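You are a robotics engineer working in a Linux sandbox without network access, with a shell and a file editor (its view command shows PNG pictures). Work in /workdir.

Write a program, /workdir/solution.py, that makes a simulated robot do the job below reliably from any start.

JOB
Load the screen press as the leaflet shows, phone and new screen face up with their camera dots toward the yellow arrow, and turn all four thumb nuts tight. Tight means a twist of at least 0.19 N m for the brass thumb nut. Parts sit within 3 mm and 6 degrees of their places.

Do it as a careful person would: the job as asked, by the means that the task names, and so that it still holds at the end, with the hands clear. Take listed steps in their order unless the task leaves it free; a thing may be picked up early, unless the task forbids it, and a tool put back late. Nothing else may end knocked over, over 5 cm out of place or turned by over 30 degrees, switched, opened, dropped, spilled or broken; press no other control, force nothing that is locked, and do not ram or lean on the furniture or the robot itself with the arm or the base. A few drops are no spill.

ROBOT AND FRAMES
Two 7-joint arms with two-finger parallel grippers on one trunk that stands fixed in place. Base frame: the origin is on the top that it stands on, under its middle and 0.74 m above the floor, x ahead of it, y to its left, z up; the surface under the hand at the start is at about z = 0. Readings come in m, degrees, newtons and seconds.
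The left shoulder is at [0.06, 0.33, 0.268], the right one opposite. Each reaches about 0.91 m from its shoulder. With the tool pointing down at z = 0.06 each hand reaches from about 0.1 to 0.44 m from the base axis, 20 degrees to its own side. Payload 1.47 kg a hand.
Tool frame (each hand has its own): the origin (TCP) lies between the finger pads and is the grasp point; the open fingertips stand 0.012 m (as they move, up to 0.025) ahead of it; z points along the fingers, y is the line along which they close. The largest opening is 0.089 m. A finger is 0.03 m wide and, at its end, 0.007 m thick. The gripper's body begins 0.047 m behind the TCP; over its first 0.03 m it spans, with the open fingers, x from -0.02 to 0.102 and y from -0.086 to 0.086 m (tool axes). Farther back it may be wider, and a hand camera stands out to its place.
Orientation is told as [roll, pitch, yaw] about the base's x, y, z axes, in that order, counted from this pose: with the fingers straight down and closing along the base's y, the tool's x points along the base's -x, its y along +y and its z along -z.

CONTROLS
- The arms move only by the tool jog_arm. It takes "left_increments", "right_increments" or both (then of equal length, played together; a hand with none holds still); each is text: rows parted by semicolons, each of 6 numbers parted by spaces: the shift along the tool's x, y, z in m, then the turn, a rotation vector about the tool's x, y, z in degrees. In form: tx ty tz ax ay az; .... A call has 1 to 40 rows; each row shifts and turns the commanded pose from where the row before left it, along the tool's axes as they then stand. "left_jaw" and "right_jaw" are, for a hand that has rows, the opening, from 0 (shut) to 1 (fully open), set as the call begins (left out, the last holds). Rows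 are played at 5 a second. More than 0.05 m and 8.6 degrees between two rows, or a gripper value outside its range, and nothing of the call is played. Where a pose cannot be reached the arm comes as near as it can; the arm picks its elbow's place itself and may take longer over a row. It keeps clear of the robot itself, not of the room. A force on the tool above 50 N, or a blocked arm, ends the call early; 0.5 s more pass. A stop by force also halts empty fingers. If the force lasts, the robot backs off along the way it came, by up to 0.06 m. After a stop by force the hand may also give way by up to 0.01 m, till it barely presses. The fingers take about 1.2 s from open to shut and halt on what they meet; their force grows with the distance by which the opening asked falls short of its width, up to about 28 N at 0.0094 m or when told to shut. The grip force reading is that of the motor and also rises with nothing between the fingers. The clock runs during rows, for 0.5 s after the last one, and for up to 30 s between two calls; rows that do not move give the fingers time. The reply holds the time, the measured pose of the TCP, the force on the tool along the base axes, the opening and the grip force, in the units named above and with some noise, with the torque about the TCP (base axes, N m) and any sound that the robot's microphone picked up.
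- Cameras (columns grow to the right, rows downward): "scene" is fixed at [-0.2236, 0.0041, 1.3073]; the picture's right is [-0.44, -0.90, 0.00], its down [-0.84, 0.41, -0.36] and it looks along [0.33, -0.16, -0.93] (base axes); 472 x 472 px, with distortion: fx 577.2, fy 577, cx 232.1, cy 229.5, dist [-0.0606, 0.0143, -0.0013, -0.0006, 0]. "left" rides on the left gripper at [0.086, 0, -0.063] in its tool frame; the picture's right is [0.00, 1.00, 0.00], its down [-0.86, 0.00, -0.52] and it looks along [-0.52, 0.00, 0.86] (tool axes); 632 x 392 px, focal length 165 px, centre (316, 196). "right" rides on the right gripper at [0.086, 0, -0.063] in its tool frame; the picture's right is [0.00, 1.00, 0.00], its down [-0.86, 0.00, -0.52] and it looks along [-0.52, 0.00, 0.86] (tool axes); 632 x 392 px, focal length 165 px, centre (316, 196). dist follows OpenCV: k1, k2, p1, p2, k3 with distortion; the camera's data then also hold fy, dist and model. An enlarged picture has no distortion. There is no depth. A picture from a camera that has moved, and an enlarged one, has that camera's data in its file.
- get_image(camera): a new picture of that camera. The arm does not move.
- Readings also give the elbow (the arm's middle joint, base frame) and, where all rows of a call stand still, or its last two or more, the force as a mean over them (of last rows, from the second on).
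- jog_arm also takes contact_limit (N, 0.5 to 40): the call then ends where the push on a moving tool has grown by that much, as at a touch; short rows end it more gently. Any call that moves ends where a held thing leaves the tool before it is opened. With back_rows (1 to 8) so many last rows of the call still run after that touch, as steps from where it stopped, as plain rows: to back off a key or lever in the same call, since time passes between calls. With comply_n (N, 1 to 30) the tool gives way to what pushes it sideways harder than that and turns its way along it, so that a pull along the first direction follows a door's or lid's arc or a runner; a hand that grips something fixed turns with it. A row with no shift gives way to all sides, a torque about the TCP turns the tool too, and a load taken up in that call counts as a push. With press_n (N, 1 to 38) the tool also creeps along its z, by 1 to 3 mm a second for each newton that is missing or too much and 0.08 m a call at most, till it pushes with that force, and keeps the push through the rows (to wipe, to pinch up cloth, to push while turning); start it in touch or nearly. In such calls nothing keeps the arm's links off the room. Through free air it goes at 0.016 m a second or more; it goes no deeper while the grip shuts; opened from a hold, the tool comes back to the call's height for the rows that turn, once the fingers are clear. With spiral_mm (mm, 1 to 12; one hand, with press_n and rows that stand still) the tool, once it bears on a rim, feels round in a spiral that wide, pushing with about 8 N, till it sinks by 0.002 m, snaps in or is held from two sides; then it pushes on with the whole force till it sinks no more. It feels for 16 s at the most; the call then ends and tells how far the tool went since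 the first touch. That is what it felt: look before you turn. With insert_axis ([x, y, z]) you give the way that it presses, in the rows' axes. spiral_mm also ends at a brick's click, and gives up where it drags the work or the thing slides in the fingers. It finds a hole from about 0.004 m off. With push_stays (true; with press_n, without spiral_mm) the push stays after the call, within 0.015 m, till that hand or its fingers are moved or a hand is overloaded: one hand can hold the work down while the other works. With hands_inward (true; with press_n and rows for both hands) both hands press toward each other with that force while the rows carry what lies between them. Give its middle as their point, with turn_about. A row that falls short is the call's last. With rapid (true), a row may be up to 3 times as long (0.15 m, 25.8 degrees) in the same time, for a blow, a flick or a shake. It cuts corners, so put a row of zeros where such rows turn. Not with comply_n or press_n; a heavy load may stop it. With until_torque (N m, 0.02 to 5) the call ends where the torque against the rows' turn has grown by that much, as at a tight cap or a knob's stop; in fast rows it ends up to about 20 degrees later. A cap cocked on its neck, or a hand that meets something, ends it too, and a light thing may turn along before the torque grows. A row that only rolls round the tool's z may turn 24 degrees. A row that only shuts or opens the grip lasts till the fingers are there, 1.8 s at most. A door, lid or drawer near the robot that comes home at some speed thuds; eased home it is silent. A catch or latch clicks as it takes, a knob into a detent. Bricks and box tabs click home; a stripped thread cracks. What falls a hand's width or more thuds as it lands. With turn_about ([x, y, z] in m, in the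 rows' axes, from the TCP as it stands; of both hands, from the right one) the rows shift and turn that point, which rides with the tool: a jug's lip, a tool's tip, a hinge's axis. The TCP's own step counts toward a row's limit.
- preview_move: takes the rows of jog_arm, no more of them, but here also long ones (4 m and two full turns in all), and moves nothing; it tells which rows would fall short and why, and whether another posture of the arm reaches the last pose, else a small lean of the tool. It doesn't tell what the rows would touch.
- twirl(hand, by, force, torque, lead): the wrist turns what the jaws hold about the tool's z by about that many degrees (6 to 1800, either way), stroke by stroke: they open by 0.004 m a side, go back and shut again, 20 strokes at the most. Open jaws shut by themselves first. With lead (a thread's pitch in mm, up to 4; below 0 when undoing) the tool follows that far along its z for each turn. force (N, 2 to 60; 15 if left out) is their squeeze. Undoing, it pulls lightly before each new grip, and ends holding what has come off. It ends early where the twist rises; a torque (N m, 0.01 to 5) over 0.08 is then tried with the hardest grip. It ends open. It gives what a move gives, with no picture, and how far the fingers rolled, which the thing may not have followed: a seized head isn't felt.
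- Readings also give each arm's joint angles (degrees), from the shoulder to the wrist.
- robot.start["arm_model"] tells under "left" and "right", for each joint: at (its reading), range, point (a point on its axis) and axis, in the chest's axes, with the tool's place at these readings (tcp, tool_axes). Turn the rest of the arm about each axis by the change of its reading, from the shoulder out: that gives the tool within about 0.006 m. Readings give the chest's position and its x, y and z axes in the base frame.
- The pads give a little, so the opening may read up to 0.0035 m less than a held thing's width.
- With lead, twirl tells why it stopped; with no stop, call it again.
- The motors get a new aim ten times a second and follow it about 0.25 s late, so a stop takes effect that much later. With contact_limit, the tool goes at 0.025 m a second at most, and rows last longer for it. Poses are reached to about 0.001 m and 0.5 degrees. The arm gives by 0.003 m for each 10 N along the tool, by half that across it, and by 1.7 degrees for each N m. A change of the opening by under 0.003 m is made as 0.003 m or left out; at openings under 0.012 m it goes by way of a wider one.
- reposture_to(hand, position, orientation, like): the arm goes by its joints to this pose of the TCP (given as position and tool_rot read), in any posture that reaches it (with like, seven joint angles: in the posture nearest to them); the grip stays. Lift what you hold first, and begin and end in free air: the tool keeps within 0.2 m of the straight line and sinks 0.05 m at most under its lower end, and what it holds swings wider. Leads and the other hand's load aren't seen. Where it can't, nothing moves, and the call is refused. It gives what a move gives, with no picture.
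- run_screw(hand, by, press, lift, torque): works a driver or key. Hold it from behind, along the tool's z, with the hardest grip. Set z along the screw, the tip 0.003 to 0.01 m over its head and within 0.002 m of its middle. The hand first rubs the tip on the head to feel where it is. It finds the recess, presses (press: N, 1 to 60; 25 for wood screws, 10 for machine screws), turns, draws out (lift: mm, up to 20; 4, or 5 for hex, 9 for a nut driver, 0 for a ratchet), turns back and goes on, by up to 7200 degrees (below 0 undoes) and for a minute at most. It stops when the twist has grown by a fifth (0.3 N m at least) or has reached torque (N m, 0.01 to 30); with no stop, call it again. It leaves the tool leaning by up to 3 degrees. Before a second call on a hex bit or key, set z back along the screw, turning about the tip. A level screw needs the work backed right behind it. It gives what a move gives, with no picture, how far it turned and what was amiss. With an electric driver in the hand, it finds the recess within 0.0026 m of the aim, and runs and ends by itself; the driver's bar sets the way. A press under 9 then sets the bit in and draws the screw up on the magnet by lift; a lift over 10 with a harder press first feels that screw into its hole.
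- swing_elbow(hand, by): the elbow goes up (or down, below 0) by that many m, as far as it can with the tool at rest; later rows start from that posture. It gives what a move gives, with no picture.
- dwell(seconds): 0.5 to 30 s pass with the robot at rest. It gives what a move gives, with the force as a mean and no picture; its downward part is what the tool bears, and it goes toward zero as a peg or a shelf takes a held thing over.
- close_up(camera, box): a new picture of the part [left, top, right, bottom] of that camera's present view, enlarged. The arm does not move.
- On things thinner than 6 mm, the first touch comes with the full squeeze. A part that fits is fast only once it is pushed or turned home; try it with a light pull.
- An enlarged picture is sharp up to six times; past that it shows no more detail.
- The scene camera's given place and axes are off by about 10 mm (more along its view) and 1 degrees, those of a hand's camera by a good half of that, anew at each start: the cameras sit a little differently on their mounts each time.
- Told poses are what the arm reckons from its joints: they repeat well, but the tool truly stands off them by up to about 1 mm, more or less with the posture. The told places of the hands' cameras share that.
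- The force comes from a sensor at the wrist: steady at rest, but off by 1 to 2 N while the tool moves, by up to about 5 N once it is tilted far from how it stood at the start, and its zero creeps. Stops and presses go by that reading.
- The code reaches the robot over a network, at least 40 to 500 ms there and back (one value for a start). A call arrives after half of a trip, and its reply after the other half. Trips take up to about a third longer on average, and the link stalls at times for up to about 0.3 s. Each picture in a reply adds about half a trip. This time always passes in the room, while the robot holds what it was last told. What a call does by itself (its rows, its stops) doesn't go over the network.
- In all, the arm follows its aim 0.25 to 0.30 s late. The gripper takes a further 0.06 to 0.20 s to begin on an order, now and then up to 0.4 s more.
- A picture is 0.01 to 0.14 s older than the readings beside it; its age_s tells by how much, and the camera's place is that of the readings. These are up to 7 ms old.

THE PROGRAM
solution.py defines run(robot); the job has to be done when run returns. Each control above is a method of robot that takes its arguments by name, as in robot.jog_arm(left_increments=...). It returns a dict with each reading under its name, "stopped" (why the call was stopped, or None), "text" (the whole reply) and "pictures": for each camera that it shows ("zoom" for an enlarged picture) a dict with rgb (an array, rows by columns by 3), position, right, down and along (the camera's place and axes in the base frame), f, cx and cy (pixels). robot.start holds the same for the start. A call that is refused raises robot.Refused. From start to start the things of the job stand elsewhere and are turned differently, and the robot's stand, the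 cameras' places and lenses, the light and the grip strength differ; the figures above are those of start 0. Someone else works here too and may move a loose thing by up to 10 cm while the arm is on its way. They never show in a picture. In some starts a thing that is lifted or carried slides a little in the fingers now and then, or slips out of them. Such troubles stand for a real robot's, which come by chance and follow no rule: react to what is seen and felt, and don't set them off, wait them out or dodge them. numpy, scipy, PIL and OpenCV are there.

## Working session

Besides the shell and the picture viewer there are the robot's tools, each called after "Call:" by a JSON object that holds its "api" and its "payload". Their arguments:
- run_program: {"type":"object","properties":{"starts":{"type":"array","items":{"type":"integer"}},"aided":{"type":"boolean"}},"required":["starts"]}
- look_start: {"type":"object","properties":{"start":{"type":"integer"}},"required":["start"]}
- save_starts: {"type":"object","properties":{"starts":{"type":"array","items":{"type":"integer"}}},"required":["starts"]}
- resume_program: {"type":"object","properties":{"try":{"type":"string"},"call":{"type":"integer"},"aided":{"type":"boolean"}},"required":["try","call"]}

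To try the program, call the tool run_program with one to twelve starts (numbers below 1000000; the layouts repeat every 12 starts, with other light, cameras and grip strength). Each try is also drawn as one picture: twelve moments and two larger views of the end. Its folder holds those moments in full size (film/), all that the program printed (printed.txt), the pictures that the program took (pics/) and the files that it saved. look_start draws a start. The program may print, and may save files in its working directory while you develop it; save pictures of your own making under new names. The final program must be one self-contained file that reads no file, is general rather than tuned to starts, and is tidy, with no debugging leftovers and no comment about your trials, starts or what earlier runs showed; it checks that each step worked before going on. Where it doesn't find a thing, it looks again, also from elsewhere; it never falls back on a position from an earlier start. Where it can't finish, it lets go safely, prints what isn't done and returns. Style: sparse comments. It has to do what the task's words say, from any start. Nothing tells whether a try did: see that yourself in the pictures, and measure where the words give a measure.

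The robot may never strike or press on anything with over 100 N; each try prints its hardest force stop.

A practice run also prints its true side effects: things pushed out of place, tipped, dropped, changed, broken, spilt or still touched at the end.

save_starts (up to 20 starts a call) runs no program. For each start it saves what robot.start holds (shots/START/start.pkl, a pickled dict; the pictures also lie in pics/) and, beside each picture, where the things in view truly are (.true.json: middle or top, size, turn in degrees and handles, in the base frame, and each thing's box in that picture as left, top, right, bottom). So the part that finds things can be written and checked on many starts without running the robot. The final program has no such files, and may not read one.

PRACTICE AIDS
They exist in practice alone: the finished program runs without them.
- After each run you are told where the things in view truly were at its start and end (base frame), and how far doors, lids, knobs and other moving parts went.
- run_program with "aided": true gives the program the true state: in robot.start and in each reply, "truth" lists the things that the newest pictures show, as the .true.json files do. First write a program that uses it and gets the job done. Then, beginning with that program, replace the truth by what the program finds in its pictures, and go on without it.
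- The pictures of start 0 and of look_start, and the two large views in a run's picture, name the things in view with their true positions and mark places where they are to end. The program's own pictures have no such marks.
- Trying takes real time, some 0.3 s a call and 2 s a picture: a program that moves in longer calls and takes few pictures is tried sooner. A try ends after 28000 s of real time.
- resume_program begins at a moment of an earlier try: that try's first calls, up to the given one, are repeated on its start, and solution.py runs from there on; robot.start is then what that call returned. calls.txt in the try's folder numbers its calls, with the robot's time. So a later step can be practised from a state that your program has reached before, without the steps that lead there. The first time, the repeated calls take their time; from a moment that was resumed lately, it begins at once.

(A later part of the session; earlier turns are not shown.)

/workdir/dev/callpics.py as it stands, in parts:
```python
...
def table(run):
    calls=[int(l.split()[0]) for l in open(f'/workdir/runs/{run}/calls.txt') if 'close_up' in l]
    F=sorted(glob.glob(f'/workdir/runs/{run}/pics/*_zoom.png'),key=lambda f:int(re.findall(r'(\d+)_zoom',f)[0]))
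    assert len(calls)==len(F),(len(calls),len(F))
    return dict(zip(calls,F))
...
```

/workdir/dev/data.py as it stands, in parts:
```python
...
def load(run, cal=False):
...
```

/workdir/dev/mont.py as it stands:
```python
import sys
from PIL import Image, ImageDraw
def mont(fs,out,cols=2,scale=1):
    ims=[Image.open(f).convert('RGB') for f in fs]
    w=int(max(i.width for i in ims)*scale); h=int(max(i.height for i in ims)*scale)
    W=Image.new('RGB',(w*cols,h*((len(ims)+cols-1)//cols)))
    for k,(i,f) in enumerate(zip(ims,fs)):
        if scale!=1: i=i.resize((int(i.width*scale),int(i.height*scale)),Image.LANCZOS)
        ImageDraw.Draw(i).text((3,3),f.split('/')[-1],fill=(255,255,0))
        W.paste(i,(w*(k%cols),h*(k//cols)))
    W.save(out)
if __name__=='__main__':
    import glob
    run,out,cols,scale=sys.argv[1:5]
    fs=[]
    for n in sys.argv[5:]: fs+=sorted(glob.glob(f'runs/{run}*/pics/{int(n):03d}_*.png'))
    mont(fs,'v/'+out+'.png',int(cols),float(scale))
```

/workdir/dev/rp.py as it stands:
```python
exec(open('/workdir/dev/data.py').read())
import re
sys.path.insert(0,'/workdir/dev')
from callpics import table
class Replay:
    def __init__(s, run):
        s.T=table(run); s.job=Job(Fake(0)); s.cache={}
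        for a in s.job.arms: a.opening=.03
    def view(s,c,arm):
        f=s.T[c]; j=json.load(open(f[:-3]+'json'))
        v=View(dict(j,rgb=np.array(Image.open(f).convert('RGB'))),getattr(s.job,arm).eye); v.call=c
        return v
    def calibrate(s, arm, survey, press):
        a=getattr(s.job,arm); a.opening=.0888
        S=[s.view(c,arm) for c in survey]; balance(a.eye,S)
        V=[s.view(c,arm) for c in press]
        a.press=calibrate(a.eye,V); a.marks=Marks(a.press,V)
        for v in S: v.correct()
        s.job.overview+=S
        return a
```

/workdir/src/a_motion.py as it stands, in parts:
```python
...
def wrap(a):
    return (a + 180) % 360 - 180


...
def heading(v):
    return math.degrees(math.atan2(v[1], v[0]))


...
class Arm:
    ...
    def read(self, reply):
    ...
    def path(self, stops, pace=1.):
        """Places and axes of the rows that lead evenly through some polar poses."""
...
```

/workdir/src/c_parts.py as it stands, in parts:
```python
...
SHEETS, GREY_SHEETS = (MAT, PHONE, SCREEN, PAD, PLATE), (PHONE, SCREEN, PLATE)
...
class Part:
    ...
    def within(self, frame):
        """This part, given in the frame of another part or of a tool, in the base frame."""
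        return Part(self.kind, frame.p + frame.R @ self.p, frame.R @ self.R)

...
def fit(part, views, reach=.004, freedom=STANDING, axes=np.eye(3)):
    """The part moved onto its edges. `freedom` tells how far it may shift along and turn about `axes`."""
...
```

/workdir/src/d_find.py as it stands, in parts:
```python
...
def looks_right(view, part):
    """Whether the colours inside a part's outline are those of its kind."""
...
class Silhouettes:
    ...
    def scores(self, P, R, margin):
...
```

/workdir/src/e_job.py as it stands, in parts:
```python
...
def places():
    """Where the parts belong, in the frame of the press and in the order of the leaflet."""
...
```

Call:
{"api": "run_program", "payload": {"starts": [350,351,352,353,354,355,356,357,358,359], "aided": false}}

```text
start 350: the program ran to its end; ended at 2411 s after 1114 calls; force stops 0; side effects: none; picture: runs/053_start350/film.png
truly, at the start (base frame, m): blue bed mat middle [0.192, -0.042, 0.015], turned -90.0 degrees; purple phone body middle [0.192, 0.048, 0.017], turned -90.0 degrees; new glass screen middle [0.196, -0.318, 0.014], turned -91.0 degrees; yellow cushion pad middle [0.194, -0.408, 0.015], turned -91.0 degrees; silver pressure plate middle [0.192, -0.498, 0.017], turned -91.0 degrees; red stop peg middle [0.158, 0.171, 0.016], turned -104.0 degrees; white spacer sleeve middle [0.197, 0.182, 0.012], turned -122.0 degrees; white spacer sleeve middle [0.143, 0.258, 0.012], turned -56.0 degrees; red stop peg middle [0.437, 0.121, 0.016], turned 4.0 degrees; white spacer sleeve middle [0.406, 0.068, 0.012], turned 43.0 degrees; white spacer sleeve middle [0.375, -0.219, 0.012], turned -68.0 degrees; green cross bar middle [0.31, -0.321, 0.017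], turned -94.0 degrees; green cross bar middle [0.351, -0.324, 0.017], turned -94.0 degrees; orange job token middle [0.082, 0.068, 0.016], turned -107.0 degrees; brass thumb nut middle [0.437, -0.381, 0.007], turned 83.0 degrees; brass thumb nut middle [-0.013, -0.218, 0.007], turned -101.0 degrees
truly, at the end (base frame, m): blue bed mat middle [0.231, -0.173, 0.018], turned -90.0 degrees; purple phone body middle [0.231, -0.173, 0.023], turned -90.0 degrees; new glass screen middle [0.233, -0.173, 0.028], turned -90.0 degrees; yellow cushion pad middle [0.232, -0.172, 0.031], turned -90.0 degrees; silver pressure plate middle [0.232, -0.173, 0.037], turned -90.0 degrees; red stop peg middle [0.299, -0.154, 0.022], turned -115.0 degrees; white spacer sleeve middle [0.187, -0.123, 0.028], turned 46.0 degrees; red stop peg middle [0.165, -0.19, 0.022], turned 47.0 degrees; white spacer sleeve middle [0.277, -0.124, 0.028], turned -120.0 degrees; red stop peg middle [0.258, -0.139, 0.022], turned -150.0 degrees; white spacer sleeve middle [0.277, -0.222, 0.028], turned 159.0 degrees; red stop peg middle [0.206, -0.206, 0.022], turned -37.0 degrees; white spacer sleeve middle [0.187, -0.222, 0.028], turned 137.0 degrees; green cross bar middle [0.276, -0.173, 0.045], turned -90.0 degrees; green cross bar middle [0.187, -0.172, 0.045], turned -90.0 degrees; orange job token middle [0.151, -0.13, 0.019], turned -147.0 degrees

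start 351: the program ran to its end; ended at 2079 s after 942 calls; force stops 0; side effects: none; picture: runs/053_start351/film.png
truly, at the start (base frame, m): blue bed mat middle [0.149, -0.043, 0.015], turned -99.0 degrees; purple phone body middle [0.164, 0.046, 0.017], turned -99.0 degrees; new glass screen middle [0.185, -0.285, 0.014], turned -90.0 degrees; yellow cushion pad middle [0.185, -0.375, 0.015], turned -90.0 degrees; silver pressure plate middle [0.186, -0.465, 0.017], turned -90.0 degrees; red stop peg middle [0.397, -0.095, 0.016], turned -47.0 degrees; white spacer sleeve middle [0.436, 0.146, 0.012], turned 135.0 degrees; red stop peg middle [0.401, -0.257, 0.016], turned 118.0 degrees; white spacer sleeve middle [0.271, -0.058, 0.012], turned -147.0 degrees; red stop peg middle [0.415, 0.008, 0.016], turned -9.0 degrees; white spacer sleeve middle [0.314, 0.219, 0.012], turned 121.0 degrees; red stop peg middle [0.402, 0.06, 0.016], turned -92.0 degrees; white spacer sleeve middle [0.4, -0.148, 0.012], turned -17.0 degrees; green cross bar middle [0.296, -0.334, 0.017], turned -86.0 degrees; green cross bar middle [0.337, -0.331, 0.017], turned -86.0 degrees; orange job token middle [0.343, 0.159, 0.016], turned -80.0 degrees
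truly, at the end (base frame, m): blue bed mat middle [0.231, -0.172, 0.018], turned -90.0 degrees; purple phone body middle [0.231, -0.172, 0.023], turned -90.0 degrees; new glass screen middle [0.232, -0.173, 0.028], turned -90.0 degrees; yellow cushion pad middle [0.231, -0.172, 0.031], turned -90.0 degrees; silver pressure plate middle [0.232, -0.173, 0.037], turned -90.0 degrees; red stop peg middle [0.206, -0.206, 0.022], turned -24.0 degrees; white spacer sleeve middle [0.187, -0.122, 0.028], turned 77.0 degrees; red stop peg middle [0.165, -0.19, 0.022], turned 153.0 degrees; white spacer sleeve middle [0.277, -0.221, 0.028], turned 141.0 degrees; red stop peg middle [0.258, -0.139, 0.022], turned -91.0 degrees; white spacer sleeve middle [0.277, -0.123, 0.028], turned 56.0 degrees; red stop peg middle [0.298, -0.154, 0.022], turned -118.0 degrees; white spacer sleeve middle [0.187, -0.221, 0.028], turned -102.0 degrees; green cross bar middle [0.187, -0.172, 0.045], turned -90.0 degrees; green cross bar middle [0.277, -0.173, 0.045], turned -90.0 degrees; orange job token middle [0.151, -0.13, 0.019], turned -77.0 degrees

start 352: the program ran to its end; ended at 2210 s after 1135 calls; force stops 0; side effects: none; picture: runs/053_start352/film.png
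truly, at the start (base frame, m): blue bed mat middle [0.192, -0.042, 0.015], turned -90.0 degrees; purple phone body middle [0.192, 0.048, 0.017], turned -90.0 degrees; new glass screen middle [0.195, -0.319, 0.014], turned -88.0 degrees; yellow cushion pad middle [0.198, -0.409, 0.015], turned -88.0 degrees; silver pressure plate middle [0.201, -0.498, 0.017], turned -88.0 degrees; red stop peg middle [0.355, -0.1, 0.016], turned 157.0 degrees; red stop peg middle [0.453, 0.07, 0.016], turned 65.0 degrees; white spacer sleeve middle [0.4, 0.111, 0.012], turned 138.0 degrees; red stop peg middle [0.377, -0.147, 0.016], turned -130.0 degrees; white spacer sleeve middle [0.408, -0.127, 0.012], turned -102.0 degrees; green cross bar middle [0.32, -0.329, 0.017], turned -84.0 degrees; green cross bar middle [0.362, -0.324, 0.017], turned -84.0 degrees; orange job token middle [0.14, 0.151, 0.016], turned -80.0 degrees; brass thumb nut middle [0.437, -0.572, 0.007], turned 56.0 degrees; brass thumb nut middle [0.372, -0.215, 0.007], turned 109.0 degrees; screen press leaflet middle [0.539, -0.186, 0.133], turned -90.0 degrees
truly, at the end (base frame, m): blue bed mat middle [0.231, -0.172, 0.018], turned -90.0 degrees; purple phone body middle [0.233, -0.171, 0.023], turned -90.0 degrees; new glass screen middle [0.233, -0.171, 0.028], turned -90.0 degrees; yellow cushion pad middle [0.231, -0.172, 0.031], turned -90.0 degrees; silver pressure plate middle [0.233, -0.172, 0.037], turned -90.0 degrees; red stop peg middle [0.206, -0.206, 0.022], turned 153.0 degrees; white spacer sleeve middle [0.188, -0.221, 0.028], turned 112.0 degrees; red stop peg middle [0.258, -0.138, 0.022], turned -75.0 degrees; white spacer sleeve middle [0.187, -0.123, 0.028], turned 107.0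 degrees; red stop peg middle [0.165, -0.19, 0.022], turned -111.0 degrees; white spacer sleeve middle [0.277, -0.123, 0.028], turned 13.0 degrees; white spacer sleeve middle [0.277, -0.222, 0.028], turned 135.0 degrees; green cross bar middle [0.187, -0.172, 0.045], turned -90.0 degrees; green cross bar middle [0.278, -0.171, 0.045], turned -90.0 degrees; orange job token middle [0.151, -0.13, 0.019], turned -89.0 degrees; brass thumb nut middle [0.187, -0.221, 0.055], turned 90.0 degrees

start 353: the program ran to its end; ended at 2294 s after 1066 calls; force stops 0; side effects: none; picture: runs/053_start353/film.png
truly, at the start (base frame, m): blue bed mat middle [0.194, -0.057, 0.015], turned -88.0 degrees; purple phone body middle [0.191, 0.033, 0.017], turned -88.0 degrees; new glass screen middle [0.192, -0.302, 0.014], turned -90.0 degrees; yellow cushion pad middle [0.192, -0.392, 0.015], turned -90.0 degrees; silver pressure plate middle [0.192, -0.482, 0.017], turned -90.0 degrees; white spacer sleeve middle [0.391, -0.243, 0.012], turned 28.0 degrees; red stop peg middle [0.369, -0.142, 0.016], turned 75.0 degrees; white spacer sleeve middle [0.088, 0.098, 0.012], turned 96.0 degrees; red stop peg middle [0.355, -0.211, 0.016], turned -55.0 degrees; white spacer sleeve middle [0.339, 0.095, 0.017], turned 125.0 degrees; red stop peg middle [0.306, -0.078, 0.016], turned 171.0 degrees; white spacer sleeve middle [0.41, -0.29, 0.012], turned -179.0 degrees; green cross bar middle [0.311, -0.332, 0.017], turned -90.0 degrees; green cross bar middle [0.353, -0.332, 0.017], turned -90.0 degrees; orange job token middle [0.289, 0.165, 0.016], turned -98.0 degrees; brass thumb nut middle [0.079, -0.216, 0.007], turned 161.0 degrees
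truly, at the end (base frame, m): blue bed mat middle [0.231, -0.171, 0.018], turned -90.0 degrees; purple phone body middle [0.232, -0.172, 0.023], turned -90.0 degrees; new glass screen middle [0.233, -0.172, 0.028], turned -90.0 degrees; yellow cushion pad middle [0.232, -0.172, 0.031], turned -90.0 degrees; silver pressure plate middle [0.232, -0.172, 0.037], turned -90.0 degrees; red stop peg middle [0.206, -0.206, 0.022], turned 11.0 degrees; white spacer sleeve middle [0.277, -0.221, 0.028], turned -136.0 degrees; red stop peg middle [0.165, -0.19, 0.022], turned -20.0 degrees; white spacer sleeve middle [0.187, -0.124, 0.028], turned 68.0 degrees; white spacer sleeve middle [0.187, -0.221, 0.028], turned 49.0 degrees; green cross bar middle [0.277, -0.172, 0.045], turned -90.0 degrees; green cross bar middle [0.187, -0.171, 0.045], turned -90.0 degrees; orange job token middle [0.153, -0.13, 0.019], turned -47.0 degrees; brass thumb nut middle [0.277, -0.123, 0.055], turned -96.0 degrees; brass thumb nut middle [0.187, -0.221, 0.055], turned -77.0 degrees; brass thumb nut middle [0.277, -0.221, 0.055], turned -74.0 degrees

start 354: the program ran to its end; ended at 2133 s after 1026 calls; force stops 0; side effects: none; picture: runs/053_start354/film.png
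truly, at the start (base frame, m): blue bed mat middle [0.129, -0.029, 0.015], turned -95.0 degrees; purple phone body middle [0.137, 0.061, 0.017], turned -95.0 degrees; new glass screen middle [0.188, -0.299, 0.014], turned -88.0 degrees; yellow cushion pad middle [0.192, -0.389, 0.015], turned -88.0 degrees; silver pressure plate middle [0.196, -0.479, 0.017], turned -88.0 degrees; red stop peg middle [0.418, -0.008, 0.016], turned -38.0 degrees; white spacer sleeve middle [0.239, -0.008, 0.012], turned 97.0 degrees; red stop peg middle [0.422, -0.04, 0.016], turned 74.0 degrees; white spacer sleeve middle [0.405, 0.09, 0.012], turned 78.0 degrees; red stop peg middle [0.416, -0.251, 0.016], turned 66.0 degrees; white spacer sleeve middle [0.423, -0.317, 0.012], turned 174.0 degrees; red stop peg middle [0.408, -0.104, 0.016], turned -17.0 degrees; white spacer sleeve middle [0.134, 0.153, 0.012], turned 119.0 degrees; green cross bar middle [0.311, -0.363, 0.017], turned -85.0 degrees; green cross bar middle [0.353, -0.36, 0.017], turned -85.0 degrees; orange job token middle [0.252, 0.124, 0.016], turned -108.0 degrees
truly, at the end (base frame, m): blue bed mat middle [0.232, -0.172, 0.018], turned -90.0 degrees; purple phone body middle [0.231, -0.173, 0.023], turned -90.0 degrees; new glass screen middle [0.232, -0.172, 0.028], turned -90.0 degrees; yellow cushion pad middle [0.233, -0.172, 0.031], turned -90.0 degrees; silver pressure plate middle [0.232, -0.173, 0.037], turned -90.0 degrees; white spacer sleeve middle [0.277, -0.22, 0.028], turned -132.0 degrees; white spacer sleeve middle [0.187, -0.123, 0.028], turned 35.0 degrees; red stop peg middle [0.165, -0.19, 0.022], turned 112.0 degrees; white spacer sleeve middle [0.187, -0.221, 0.028], turned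 19.0 degrees; red stop peg middle [0.206, -0.206, 0.022], turned 26.0 degrees; green cross bar middle [0.187, -0.173, 0.045], turned -90.0 degrees; green cross bar middle [0.277, -0.172, 0.045], turned -90.0 degrees; orange job token middle [0.152, -0.13, 0.019], turned -124.0 degrees; brass thumb nut middle [0.277, -0.221, 0.055], turned 91.0 degrees; brass thumb nut middle [0.187, -0.221, 0.055], turned 102.0 degrees; brass thumb nut middle [0.187, -0.123, 0.055], turned -157.0 degrees

start 355: the program ran to its end; ended at 2340 s after 1138 calls; force stops 0; side effects: none; picture: runs/053_start355/film.png
truly, at the start (base frame, m): blue bed mat middle [0.192, -0.042, 0.015], turned -90.0 degrees; purple phone body middle [0.192, 0.048, 0.017], turned -90.0 degrees; new glass screen middle [0.192, -0.302, 0.014], turned -90.0 degrees; yellow cushion pad middle [0.192, -0.392, 0.015], turned -90.0 degrees; silver pressure plate middle [0.192, -0.482, 0.017], turned -90.0 degrees; red stop peg middle [0.285, 0.121, 0.016], turned 177.0 degrees; white spacer sleeve middle [0.387, -0.215, 0.012], turned 132.0 degrees; red stop peg middle [0.207, 0.215, 0.016], turned 124.0 degrees; white spacer sleeve middle [0.234, 0.117, 0.012], turned 165.0 degrees; white spacer sleeve middle [0.412, 0.011, 0.012], turned 8.0 degrees; green cross bar middle [0.352, -0.326, 0.017], turned -104.0 degrees; green cross bar middle [0.393, -0.336, 0.017], turned -104.0 degrees; orange job token middle [0.279, 0.185, 0.016], turned -122.0 degrees; brass thumb nut middle [0.024, -0.197, 0.007], turned -18.0 degrees; brass thumb nut middle [0.062, -0.522, 0.007], turned -110.0 degrees; brass thumb nut middle [0.336, -0.635, 0.007], turned -115.0 degrees
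truly, at the end (base frame, m): blue bed mat middle [0.232, -0.172, 0.018], turned -90.0 degrees; purple phone body middle [0.231, -0.171, 0.023], turned -90.0 degrees; new glass screen middle [0.232, -0.171, 0.028], turned -89.0 degrees; yellow cushion pad middle [0.232, -0.171, 0.031], turned -90.0 degrees; silver pressure plate middle [0.232, -0.172, 0.037], turned -90.0 degrees; red stop peg middle [0.258, -0.138, 0.022], turned 63.0 degrees; white spacer sleeve middle [0.187, -0.221, 0.028], turned -26.0 degrees; red stop peg middle [0.165, -0.19, 0.022], turned -45.0 degrees; white spacer sleeve middle [0.187, -0.123, 0.028], turned 147.0 degrees; red stop peg middle [0.206, -0.206, 0.022], turned 104.0 degrees; white spacer sleeve middle [0.277, -0.221, 0.028], turned 163.0 degrees; green cross bar middle [0.277, -0.172, 0.045], turned -90.0 degrees; green cross bar middle [0.188, -0.171, 0.045], turned -90.0 degrees; orange job token middle [0.152, -0.131, 0.019], turned -132.0 degrees; brass thumb nut middle [0.277, -0.123, 0.055], turned 79.0 degrees; brass thumb nut middle [0.187, -0.123, 0.055], turned 4.0 degrees

start 356: the program ran to its end; ended at 2078 s after 1048 calls; force stops 1, the hardest at 50 N; side effects: none; picture: runs/053_start356/film.png
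truly, at the start (base frame, m): blue bed mat middle [0.166, -0.048, 0.015], turned -98.0 degrees; purple phone body middle [0.178, 0.041, 0.017], turned -98.0 degrees; new glass screen middle [0.192, -0.302, 0.014], turned -90.0 degrees; yellow cushion pad middle [0.192, -0.392, 0.015], turned -90.0 degrees; silver pressure plate middle [0.192, -0.482, 0.017], turned -90.0 degrees; red stop peg middle [0.406, -0.195, 0.016], turned 41.0 degrees; white spacer sleeve middle [0.22, 0.257, 0.012], turned -44.0 degrees; red stop peg middle [0.393, -0.227, 0.016], turned 47.0 degrees; white spacer sleeve middle [0.396, -0.096, 0.012], turned 115.0 degrees; red stop peg middle [0.325, 0.104, 0.021], turned 5.0 degrees; white spacer sleeve middle [0.366, -0.174, 0.012], turned 102.0 degrees; red stop peg middle [0.419, -0.346, 0.016], turned 39.0 degrees; white spacer sleeve middle [0.467, 0.035, 0.012], turned 154.0 degrees; green cross bar middle [0.31, -0.324, 0.017], turned -90.0 degrees; green cross bar middle [0.352, -0.324, 0.017], turned -90.0 degrees; orange job token middle [0.219, 0.169, 0.016], turned -95.0 degrees
truly, at the end (base frame, m): purple phone body middle [0.232, -0.172, 0.023], turned -90.0 degrees; yellow cushion pad middle [0.232, -0.171, 0.031], turned -90.0 degrees; silver pressure plate middle [0.231, -0.172, 0.037], turned -90.0 degrees; red stop peg middle [0.258, -0.138, 0.022], turned -9.0 degrees; red stop peg middle [0.206, -0.206, 0.022], turned 101.0 degrees; white spacer sleeve middle [0.277, -0.221, 0.028], turned -131.0 degrees; red stop peg middle [0.299, -0.154, 0.022], turned -15.0 degrees; white spacer sleeve middle [0.187, -0.221, 0.028], turned -68.0 degrees; red stop peg middle [0.165, -0.19, 0.022], turned 95.0 degrees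; white spacer sleeve middle [0.186, -0.124, 0.028], turned 139.0 degrees; green cross bar middle [0.187, -0.172, 0.045], turned -90.0 degrees; green cross bar middle [0.277, -0.172, 0.045], turned -90.0 degrees; orange job token middle [0.151, -0.13, 0.019], turned -122.0 degrees; brass thumb nut middle [0.277, -0.221, 0.055], turned -146.0 degrees; brass thumb nut middle [0.277, -0.123, 0.055], turned 76.0 degrees; brass thumb nut middle [0.187, -0.221, 0.055], turned -123.0 degrees

start 357: the program ran to its end; ended at 2035 s after 1056 calls; force stops 0; side effects: none; picture: runs/053_start357/film.png
truly, at the start (base frame, m): blue bed mat middle [0.192, -0.042, 0.015], turned -90.0 degrees; purple phone body middle [0.192, 0.048, 0.017], turned -90.0 degrees; new glass screen middle [0.192, -0.302, 0.014], turned -90.0 degrees; yellow cushion pad middle [0.192, -0.392, 0.015], turned -90.0 degrees; silver pressure plate middle [0.192, -0.482, 0.017], turned -90.0 degrees; red stop peg middle [0.379, -0.145, 0.016], turned -96.0 degrees; white spacer sleeve middle [0.399, -0.049, 0.017], turned 103.0 degrees; red stop peg middle [0.284, 0.137, 0.016], turned 170.0 degrees; white spacer sleeve middle [0.408, -0.181, 0.012], turned -119.0 degrees; red stop peg middle [0.367, -0.112, 0.016], turned 49.0 degrees; white spacer sleeve middle [0.028, -0.139, 0.012], turned -2.0 degrees; red stop peg middle [0.174, 0.198, 0.016], turned -7.0 degrees; white spacer sleeve middle [0.057, -0.193, 0.012], turned -172.0 degrees; green cross bar middle [0.305, -0.324, 0.017], turned -85.0 degrees; green cross bar middle [0.346, -0.32, 0.017], turned -85.0 degrees; orange job token middle [0.226, 0.181, 0.016], turned -92.0 degrees
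truly, at the end (base frame, m): blue bed mat middle [0.232, -0.172, 0.018], turned -90.0 degrees; purple phone body middle [0.232, -0.172, 0.023], turned -89.0 degrees; new glass screen middle [0.232, -0.171, 0.028], turned -89.0 degrees; yellow cushion pad middle [0.231, -0.172, 0.031], turned -90.0 degrees; silver pressure plate middle [0.232, -0.173, 0.037], turned -90.0 degrees; red stop peg middle [0.165, -0.19, 0.022], turned -71.0 degrees; white spacer sleeve middle [0.277, -0.123, 0.028], turned 158.0 degrees; red stop peg middle [0.258, -0.138, 0.022], turned 61.0 degrees; white spacer sleeve middle [0.278, -0.221, 0.028], turned 129.0 degrees; red stop peg middle [0.206, -0.205, 0.022], turned 62.0 degrees; white spacer sleeve middle [0.187, -0.124, 0.028], turned -47.0 degrees; white spacer sleeve middle [0.187, -0.22, 0.028], turned 59.0 degrees; green cross bar middle [0.188, -0.173, 0.045], turned -90.0 degrees; green cross bar middle [0.278, -0.171, 0.045], turned -90.0 degrees; orange job token middle [0.152, -0.13, 0.019], turned -58.0 degrees; brass thumb nut middle [0.187, -0.221, 0.055], turned -150.0 degrees

start 358: the program ran to its end; ended at 2469 s after 1169 calls; force stops 0; side effects: none; picture: runs/053_start358/film.png
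truly, at the start (base frame, m): blue bed mat middle [0.195, -0.041, 0.015], turned -91.0 degrees; purple phone body middle [0.198, 0.049, 0.017], turned -91.0 degrees; new glass screen middle [0.195, -0.295, 0.014], turned -92.0 degrees; yellow cushion pad middle [0.192, -0.384, 0.015], turned -92.0 degrees; silver pressure plate middle [0.188, -0.474, 0.017], turned -92.0 degrees; white spacer sleeve middle [0.099, -0.069, 0.012], turned 10.0 degrees; red stop peg middle [0.298, 0.224, 0.016], turned -61.0 degrees; white spacer sleeve middle [0.041, 0.109, 0.012], turned -167.0 degrees; red stop peg middle [0.332, 0.119, 0.016], turned 155.0 degrees; white spacer sleeve middle [0.405, 0.084, 0.012], turned 166.0 degrees; green cross bar middle [0.303, -0.337, 0.017], turned -90.0 degrees; green cross bar middle [0.345, -0.337, 0.017], turned -90.0 degrees; orange job token middle [0.295, 0.174, 0.016], turned -78.0 degrees; brass thumb nut middle [0.398, -0.523, 0.007], turned 166.0 degrees; brass thumb nut middle [0.294, -0.577, 0.007], turned 69.0 degrees; brass thumb nut middle [0.364, -0.178, 0.007], turned 84.0 degrees
truly, at the end (base frame, m): new glass screen middle [0.233, -0.17, 0.028], turned -90.0 degrees; silver pressure plate middle [0.23, -0.172, 0.037], turned 90.0 degrees; red stop peg middle [0.206, -0.206, 0.022], turned 122.0 degrees; white spacer sleeve middle [0.187, -0.221, 0.028], turned -179.0 degrees; red stop peg middle [0.299, -0.154, 0.022], turned -98.0 degrees; white spacer sleeve middle [0.186, -0.123, 0.028], turned 153.0 degrees; red stop peg middle [0.258, -0.138, 0.022], turned 63.0 degrees; red stop peg middle [0.165, -0.19, 0.022], turned 129.0 degrees; white spacer sleeve middle [0.277, -0.221, 0.028], turned -133.0 degrees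; green cross bar middle [0.276, -0.172, 0.045], turned -90.0 degrees; green cross bar middle [0.186, -0.171, 0.045], turned -90.0 degrees; orange job token middle [0.152, -0.131, 0.019], turned -87.0 degrees; brass thumb nut middle [0.187, -0.123, 0.055], turned -147.0 degrees; brass thumb nut middle [0.277, -0.221, 0.055], turned 109.0 degrees; brass thumb nut middle [0.187, -0.221, 0.055], turned 125.0 degrees; brass thumb nut middle [0.277, -0.123, 0.055], turned 77.0 degrees

start 359: the program ran to its end; ended at 2035 s after 1060 calls; force stops 0; side effects: none; picture: runs/053_start359/film.png
truly, at the start (base frame, m): blue bed mat middle [0.177, -0.055, 0.015], turned -90.0 degrees; purple phone body middle [0.177, 0.035, 0.017], turned -90.0 degrees; new glass screen middle [0.192, -0.302, 0.014], turned -90.0 degrees; yellow cushion pad middle [0.192, -0.392, 0.015], turned -90.0 degrees; silver pressure plate middle [0.192, -0.482, 0.017], turned -90.0 degrees; red stop peg middle [0.396, -0.201, 0.016], turned -71.0 degrees; white spacer sleeve middle [0.368, -0.135, 0.012], turned -15.0 degrees; red stop peg middle [0.401, 0.182, 0.016], turned 76.0 degrees; white spacer sleeve middle [0.271, 0.162, 0.012], turned -125.0 degrees; white spacer sleeve middle [0.219, 0.148, 0.012], turned -3.0 degrees; red stop peg middle [0.396, -0.01, 0.016], turned 108.0 degrees; white spacer sleeve middle [0.366, -0.199, 0.012], turned 76.0 degrees; green cross bar middle [0.35, -0.328, 0.017], turned -89.0 degrees; green cross bar middle [0.392, -0.327, 0.017], turned -89.0 degrees; orange job token middle [0.124, 0.167, 0.016], turned -76.0 degrees; brass thumb nut middle [0.081, -0.146, 0.007], turned 148.0 degrees
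truly, at the end (base frame, m): blue bed mat middle [0.232, -0.172, 0.018], turned -90.0 degrees; purple phone body middle [0.232, -0.172, 0.023], turned -90.0 degrees; new glass screen middle [0.231, -0.172, 0.028], turned -90.0 degrees; yellow cushion pad middle [0.232, -0.173, 0.031], turned -90.0 degrees; silver pressure plate middle [0.232, -0.173, 0.037], turned -90.0 degrees; red stop peg middle [0.165, -0.19, 0.022], turned -63.0 degrees; white spacer sleeve middle [0.276, -0.221, 0.028], turned -137.0 degrees; red stop peg middle [0.299, -0.154, 0.022], turned 40.0 degrees; white spacer sleeve middle [0.277, -0.123, 0.028], turned 119.0 degrees; red stop peg middle [0.258, -0.139, 0.022], turned -152.0 degrees; white spacer sleeve middle [0.187, -0.123, 0.028], turned -31.0 degrees; white spacer sleeve middle [0.187, -0.221, 0.028], turned -90.0 degrees; green cross bar middle [0.187, -0.172, 0.045], turned -90.0 degrees; green cross bar middle [0.277, -0.172, 0.045], turned -89.0 degrees; orange job token middle [0.153, -0.13, 0.019], turned -83.0 degrees; brass thumb nut middle [0.277, -0.123, 0.055], turned 85.0 degrees
```

View /workdir/runs/053_start356/film.png

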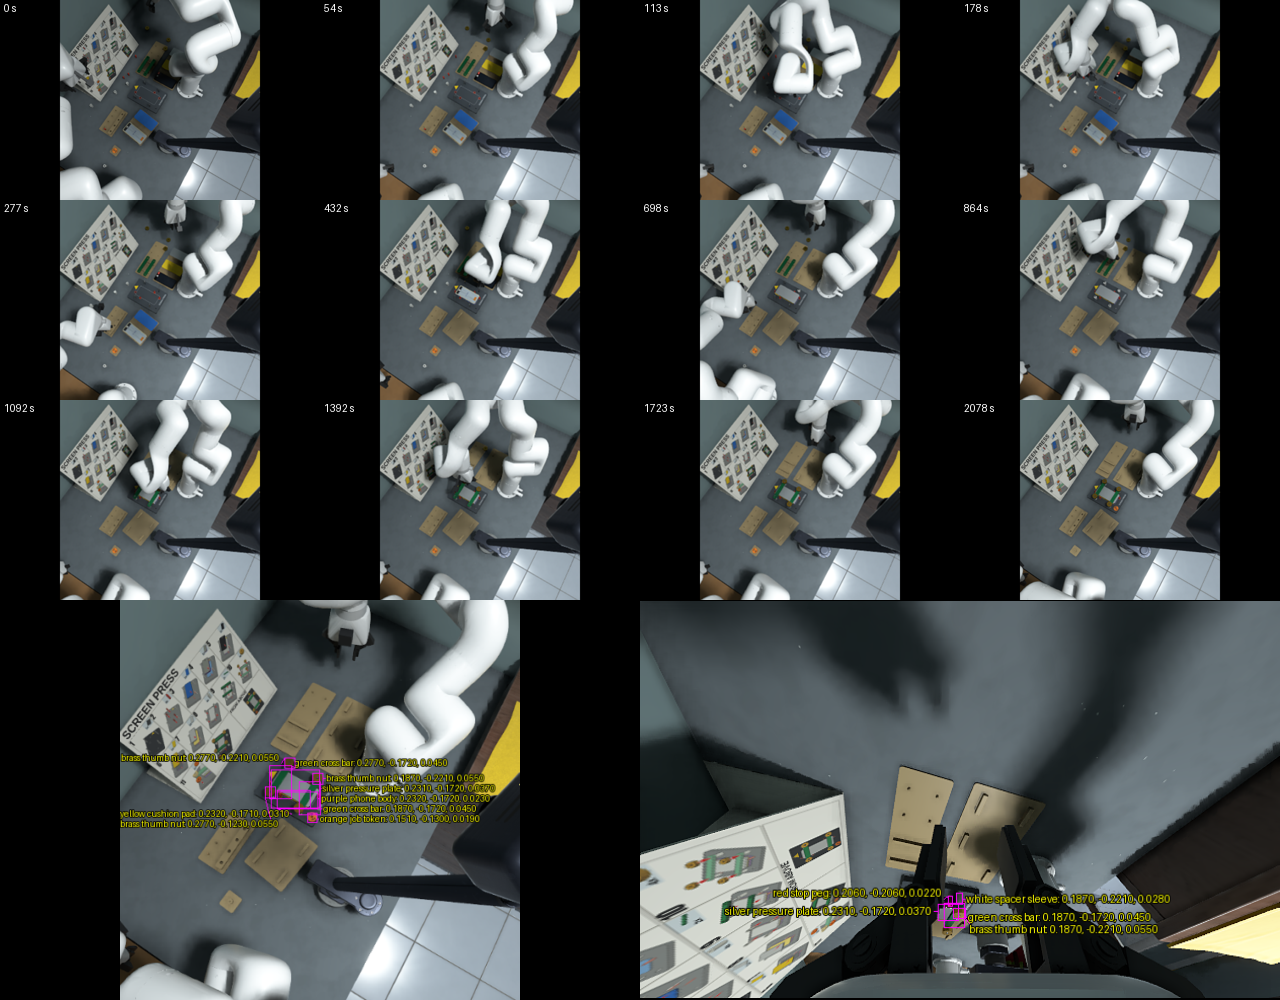

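View /workdir/runs/053_start358/film.png

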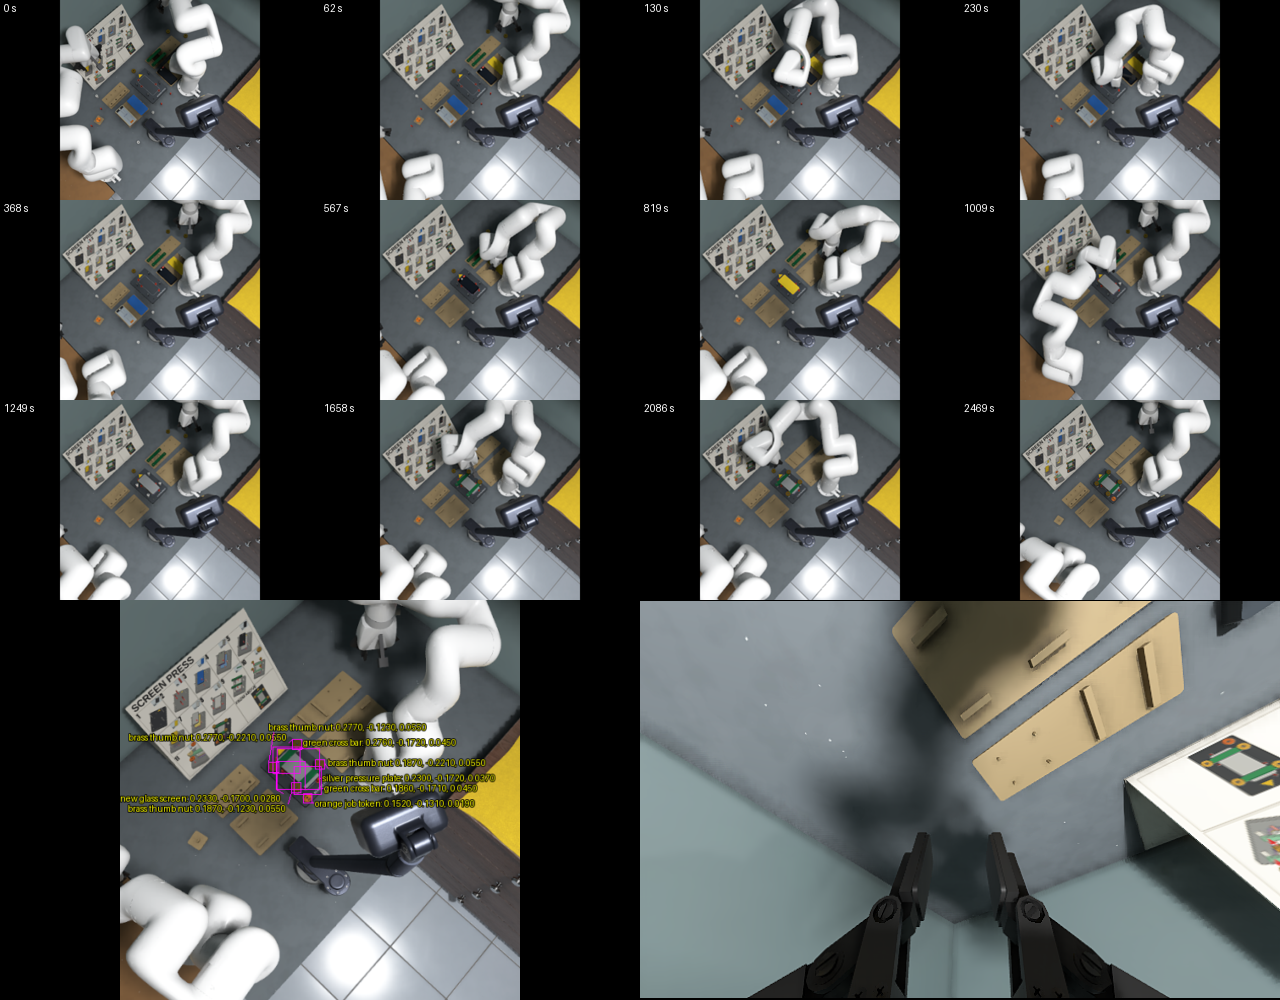

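```bash
cd /workdir; cmp solution.py old/final_053.py && echo same; for s in 350 351 352 353 354 355 356 357 358 359; do echo "$s printed:$(wc -c < runs/053_start$s/printed.txt) twirls:$(grep -c twirl runs/053_start$s/calls.txt) first:$(grep -m1 twirl runs/053_start$s/calls.txt | cut -d' ' -f1)"; done; cat dev/callpics.py; cat dev/t74.py; ls runs/053_start356 runs/053_start356/film
```

```text
same
350 printed:0 twirls:15 first:812
351 printed:0 twirls:15 first:666
352 printed:0 twirls:15 first:768
353 printed:0 twirls:15 first:747
354 printed:0 twirls:15 first:732
355 printed:0 twirls:15 first:822
356 printed:0 twirls:15 first:735
357 printed:0 twirls:15 first:732
358 printed:0 twirls:15 first:887
359 printed:0 twirls:15 first:735
import sys,glob,re
sys.path.insert(0,'/workdir/dev')
from mont import mont
def table(run):
    calls=[int(l.split()[0]) for l in open(f'/workdir/runs/{run}/calls.txt') if 'close_up' in l]
    F=sorted(glob.glob(f'/workdir/runs/{run}/pics/*_zoom.png'),key=lambda f:int(re.findall(r'(\d+)_zoom',f)[0]))
    assert len(calls)==len(F),(len(calls),len(F))
    return dict(zip(calls,F))
if __name__=='__main__':
    run,out,cols,scale=sys.argv[1:5]; T=table(run)
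    fs=[T[int(c)] for c in sys.argv[5:]]; print([f.split('/')[-1] for f in fs])
    mont(fs,'/workdir/v/'+out+'.png',int(cols),float(scale))
exec(open('/workdir/dev/rp.py').read())
run=sys.argv[1]
r=Replay(run); C=sorted(r.T)
L=r.calibrate('left',C[:3],C[3:11]); R=r.calibrate('right',C[11:15],C[15:23])
print(L.press.p,R.press.p)
P=list(places()); times={int(l.split()[0]):l.split()[1] for l in open(f'/workdir/runs/{run}/calls.txt')}
for c in C:
  if c<int(sys.argv[2]) or c>int(sys.argv[3]): continue
  best=None
  for arm in ('left','right'):
    a=getattr(r.job,arm); a.opening=.025
    v=r.view(c,arm)
    if np.linalg.norm((v.p-a.press.p)[:2])>.2: continue
    plate=[p for p in P if p.kind is PLATE][0].within(a.press)
    if v.sees(plate.at(PLATE.hull)).mean()<.3: continue
    m=max(a.marks.scores(v,a.press,k,3).max() for k in (0,1))
    s=fit(plate,[v],.004,(.003,.003,.0005,0,0,.05))
    if best is None or m+s.match>best[0]: best=(m+s.match,arm,m,s,plate,v)
  if best and best[3].match>.5: _,arm,m,s,plate,v=best; print(c,times[c],arm,round(m,2),round(s.match,2),((s.p-plate.p)*1e3).round(1),round(wrap(heading(s.R[:,0])-heading(plate.R[:,0])),1),round(v.f/165,1),v.p.round(2))
runs/053_start356:
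calls.txt
film
film.png
pics
printed.txt
solution.py

runs/053_start356/film:
00_0s.png
01_54s.png
02_113s.png
03_178s.png
04_277s.png
05_432s.png
06_698s.png
07_864s.png
08_1092s.png
09_1392s.png
10_1723s.png
11_2078s.png
```

```bash
cd /workdir; cat > dev/t85.py <<'EOF'
exec(open('/workdir/dev/rp.py').read())
for run in sys.argv[1:]:
  r=Replay(run); C=sorted(r.T)
  L=r.calibrate('left',C[:3],C[3:11]); R=r.calibrate('right',C[11:15],C[15:23])
  P=[p for p in places() if p.kind in SHEETS]; times={int(l.split()[0]):float(l.split()[1]) for l in open(f'/workdir/runs/{run}/calls.txt')}
  first=min(int(l.split()[0]) for l in open(f'/workdir/runs/{run}/calls.txt') if 'twirl' in l)
  print(run); last={}
  for c in C[23:]:
    if c>first-150: break
    for arm in ('left','right'):
      a=getattr(r.job,arm); a.opening=.063; v=r.view(c,arm)
      if np.linalg.norm((v.p-a.press.p)[:2])>.15 or abs(v.f/165-1.7)>.15 or max(a.marks.scores(v,a.press,k,3).max() for k in (0,1))<.5: continue
      for p in P[:4]:
        t=p.within(a.press); s=fit(t,[v],.004,(.003,.003,.0005,0,0,.05))
        if s.match>.45 and looks_right(v,s) and s.match>last.get((p.kind.name,c),(0,))[0]: last[p.kind.name,c]=(round(s.match,2),arm,((s.p-t.p)*1e3).round(1),round(wrap(heading(s.R[:,0])-heading(t.R[:,0])),1))
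  for k,x in last.items(): print('  ',k,*x)
EOF
timeout 200 python dev/t85.py 053_start356 053_start358; python - <<'EOF'
import json,glob,sys,numpy as np
sys.path.insert(0,'/workdir/dev')
from callpics import table
for run in ('053_start356','053_start358'):
    T=table(run); out=[]
    for c,f in list(T.items())[23:]:
        j=json.load(open(f[:-3]+'json')); out.append('%d:%.1f(%d,%d)'%(c,j['f']/165,j['position'][0]*100,j['position'][1]*100))
    print(run,' '.join(out))
EOF
```

```text
053_start356
   ('bed mat', 270) 0.89 left [-0.2  0.5  0. ] -0.1
   ('phone', 305) 0.93 left [-0.  -0.8  0.2] -0.2
   ('phone', 310) 0.89 right [-0.4 -1.5  0.4] 0.2
   ('new screen', 346) 0.79 right [-0.7  0.5 -0.5] -0.1
   ('cushion pad', 382) 0.72 right [-0.5  0.3 -0. ] 0.3
053_start358
   ('bed mat', 267) 0.85 left [-0.3 -0.3 -0.2] 0.1
   ('phone', 304) 0.92 left [-0.1  0.1  0.2] -0.3
   ('phone', 309) 0.94 right [-0.4 -0.6  0.3] 0.0
   ('new screen', 346) 0.88 right [ 0.6  0.4 -0.5] 0.5
   ('cushion pad', 388) 0.76 right [0.6 2.7 0.9] -0.9
   ('cushion pad', 391) 0.77 right [0.2 2.9 0.6] -0.5
   ('cushion pad', 394) 0.76 right [0.5 2.2 0.7] -1.4
   ('cushion pad', 397) 0.7 right [-0.   2.8  0.4] -0.8
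   ('cushion pad', 400) 0.58 right [0.5 2.4 0.5] -0.8
   ('cushion pad', 403) 0.76 right [0.5 2.6 0.3] -0.5
   ('new screen', 456) 0.85 right [ 0.8  2.3 -0.2] 0.2
   ('new screen', 459) 0.92 right [ 1.2  2.  -0.3] 0.4
   ('new screen', 462) 0.8 right [-1.   1.3  1. ] 1.1
   ('new screen', 465) 0.71 right [ 0.8  0.9 -0.3] 1.8
   ('new screen', 471) 0.89 right [ 0.9  1.6 -0.3] 0.4
   ('cushion pad', 502) 0.7 right [-1.1  0.4  0.6] -0.3
053_start356 81:2.4(46,-41) 84:2.4(35,-39) 88:3.6(35,-40) 100:2.8(17,-27) 111:2.4(17,-27) 115:2.4(34,-29) 118:2.4(31,-19) 122:3.6(30,-20) 136:2.8(13,-26) 148:2.4(13,-26) 152:2.4(32,-21) 155:2.4(41,-27) 159:3.6(40,-27) 170:2.8(19,-19) 182:2.4(18,-19) 188:2.4(41,12) 191:2.4(36,2) 195:3.6(36,2) 209:2.8(31,-24) 220:2.4(31,-24) 236:1.7(25,-6) 239:1.7(16,-13) 243:1.2(25,-6) 254:1.2(25,-6) 258:1.2(31,-17) 259:2.8(31,-17) 270:1.7(31,-17) 274:1.7(26,2) 277:1.7(18,-4) 281:1.2(26,2) 292:1.2(26,2) 296:1.2(31,-17) 297:2.8(31,-17) 305:1.7(31,-17) 310:1.7(27,-30) 314:1.7(20,-21) 318:1.2(27,-30) 329:1.2(27,-30) 335:1.2(31,-17) 336:2.8(31,-17) 346:1.7(31,-17) 350:1.7(27,-38) 353:1.7(20,-47) 357:1.2(27,-39) 365:1.2(27,-39) 371:1.2(31,-17) 372:2.8(31,-17) 382:1.7(31,-17) 386:1.7(10,-48) 389:1.7(17,-39) 393:1.2(10,-48) 401:1.2(10,-48) 405:1.2(14,-17) 406:2.8(14,-17) 417:1.7(14,-17) 421:2.4(28,-15) 424:2.4(33,-25) 428:3.6(32,-24) 442:2.8(21,-14) 453:2.4(21,-14) 457:2.4(45,-4) 460:2.4(46,-15) 464:3.6(46,-13) 468:2.4(37,-1) 471:2.4(33,-15) 474:2.4(47,-12) 477:1.6(38,-6) 480:1.6(37,-11) 483:1.6(42,-9) 488:2.4(46,0) 491:2.4(32,6) 494:2.4(34,-8) 498:2.4(33,-7) 501:2.4(44,-5) 505:3.6(43,-6) 515:2.8(30,-14) 527:2.4(30,-14) 531:2.4(46,-3) 534:2.4(38,3) 538:3.6(46,-3) 552:2.8(16,-18) 560:2.4(16,-18) 570:2.4(29,29) 573:2.4(18,33) 577:3.6(19,33) 597:2.8(26,-20) 608:2.4(26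,-20) 609:1.7(26,-20) 615:1.7(31,-40) 618:1.7(22,-33) 622:1.2(31,-40) 633:1.2(31,-40) 637:1.2(18,-25) 638:2.8(18,-25) 650:1.7(18,-25) 654:1.7(35,-40) 657:1.7(26,-33) 661:1.2(35,-40) 672:1.2(35,-40) 676:1.2(27,-25) 677:2.8(27,-25) 689:1.7(27,-25) 693:2.4(39,-59) 696:2.4(41,-48) 700:3.6(40,-49) 714:2.8(10,-25) 723:2.4(10,-25) 727:2.8(23,-14) 728:2.8(23,-14) 749:2.4(27,-23) 752:2.4(18,-30) 755:2.4(22,-56) 758:2.4(27,-46) 762:3.6(26,-47) 776:2.8(19,-23) 786:2.4(19,-23) 790:2.8(29,-30) 813:2.4(23,-29) 816:2.4(20,-48) 819:2.4(27,-56) 823:3.6(27,-56) 833:2.8(26,-13) 844:2.4(27,-13) 847:2.4(18,-20) 851:2.8(25,-17) 873:2.4(23,-19) 876:2.4(1,-55) 879:2.4(-4,-47) 883:3.6(2,-53) 903:2.4(34,-53) 906:2.4(19,-49) 909:2.4(23,-64) 913:2.4(23,-64) 916:2.4(17,-55) 920:3.6(17,-55) 932:2.8(27,-20) 942:2.4(27,-20) 946:2.8(31,-19) 970:2.4(28,-20) 973:2.8(22,-14) 974:2.8(22,-14) 980:2.4(20,-13) 983:2.8(36,-20) 993:2.4(36,-20) 996:2.8(26,-7) 1002:2.4(26,-8) 1008:2.4(24,8) 1011:2.4(30,17) 1015:3.6(30,16) 1029:2.8(23,-14) 1030:2.8(23,-14) 1042:2.4(22,-14)
053_start358 83:2.4(17,-14) 86:2.4(18,-25) 90:3.6(18,-17) 104:2.8(26,-15) 105:2.8(26,-15) 117:2.4(26,-15) 121:2.4(15,-7) 124:2.4(16,-18) 128:3.6(17,-18) 138:2.8(13,-26) 150:2.4(14,-26) 156:2.4(40,16) 159:2.4(38,5) 163:3.6(39,5) 173:2.8(19,-19) 184:2.4(19,-19) 188:2.4(29,13) 191:2.4(38,20) 195:3.6(38,20) 205:2.8(35,-22) 217:2.4(35,-22) 236:1.7(28,-4) 239:1.7(20,-12) 243:1.2(28,-4) 251:1.2(28,-4) 255:1.2(31,-17) 256:2.8(31,-17) 267:1.7(31,-17) 271:1.7(28,4) 274:1.7(21,-3) 278:1.2(28,4) 289:1.2(28,4) 293:1.2(31,-17) 294:2.8(31,-17) 304:1.7(31,-17) 309:1.7(27,-29) 313:1.7(21,-20) 317:1.2(27,-29) 328:1.2(27,-29) 334:1.2(31,-17) 335:2.8(31,-17) 346:1.7(31,-17) 350:1.7(27,-38) 353:1.7(20,-46) 357:1.2(27,-38) 368:1.2(27,-38) 374:1.2(31,-17) 375:2.8(31,-17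) 388:1.6(22,-14) 391:1.6(20,-18) 394:1.6(25,-18) 397:1.7(21,-8) 400:1.7(16,-22) 403:1.7(31,-19) 418:1.2(31,-16) 447:1.7(30,-61) 450:1.7(19,-51) 453:1.7(16,-66) 456:1.7(31,-17) 459:1.7(14,-17) 462:1.6(9,-17) 465:1.6(23,-30) 468:1.6(36,-17) 471:1.6(23,-3) 486:1.2(21,-51) 490:1.2(14,-17) 491:2.8(14,-17) 502:1.7(14,-17) 506:1.7(9,-46) 509:1.7(16,-55) 513:1.2(10,-47) 524:1.2(10,-46) 528:1.2(31,-17) 529:2.8(31,-17) 542:1.7(31,-17) 571:2.4(17,-9) 574:2.4(8,-15) 583:3.6(9,-14) 597:2.8(21,-14) 608:2.4(21,-14) 612:2.4(20,-2) 615:2.4(18,-5) 618:2.4(6,2) 621:2.4(4,-5) 624:2.4(40,0) 627:2.4(48,7) 631:3.6(48,10) 641:2.8(30,-14) 653:2.4(30,-15) 657:2.4(11,8) 660:2.4(2,2) 664:3.6(10,6) 677:2.8(21,-19) 686:2.4(21,-19) 705:2.4(18,-8) 709:3.6(16,-7) 727:2.4(40,27) 730:2.4(26,25) 733:2.4(34,13) 737:2.4(35,14) 740:2.4(42,23) 744:3.6(41,21) 756:2.8(26,-20) 768:2.4(26,-19) 769:1.7(26,-19) 775:1.7(34,-42) 778:1.7(25,-35) 782:1.2(34,-42) 790:1.2(34,-42) 794:1.2(18,-25) 795:2.8(18,-25) 807:1.7(18,-25) 811:1.7(30,-42) 814:1.7(21,-35) 818:1.2(30,-42) 826:1.2(30,-42) 830:1.2(27,-25) 831:2.8(27,-25) 843:1.7(27,-25) 847:2.4(4,-55) 850:2.4(13,-49) 854:3.6(13,-49) 864:2.8(10,-24) 876:2.4(10,-24) 880:2.8(22,-14) 904:2.4(25,-26) 907:2.4(15,-30) 910:2.4(20,-55) 913:2.4(29,-48) 917:3.6(29,-48) 931:2.8(19,-19) 940:2.4(19,-19) 944:2.8(29,-30) 967:2.4(27,-30) 970:2.4(32,-56) 973:2.4(34,-45) 977:3.6(33,-46) 991:2.8(12,-17) 1003:2.4(11,-17) 1007:2.8(25,-17) 1026:2.4(21,-20) 1029:2.4(28,-22) 1032:2.4(39,-25) 1036:3.6(43,-21) 1050:2.8(36,-13) 1062:2.4(35,-13) 1065:2.4(27,-21) 1069:2.8(31,-19) 1088:2.4(29,-20) 1091:2.8(22,-14) 1101:2.4(23,-14) 1104:2.8(36,-20) 1114:2.4(36,-22) 1117:2.4(28,-30) 1120:2.8(25,-17) 1130:2.4(25,-17) 1133:2.4(14,-20) 1139:2.4(31,8) 1142:2.4(38,18) 1146:3.6(38,17) 1156:2.8(23,-14) 1157:2.8(23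,-14) 1167:2.4(23,-14)
```

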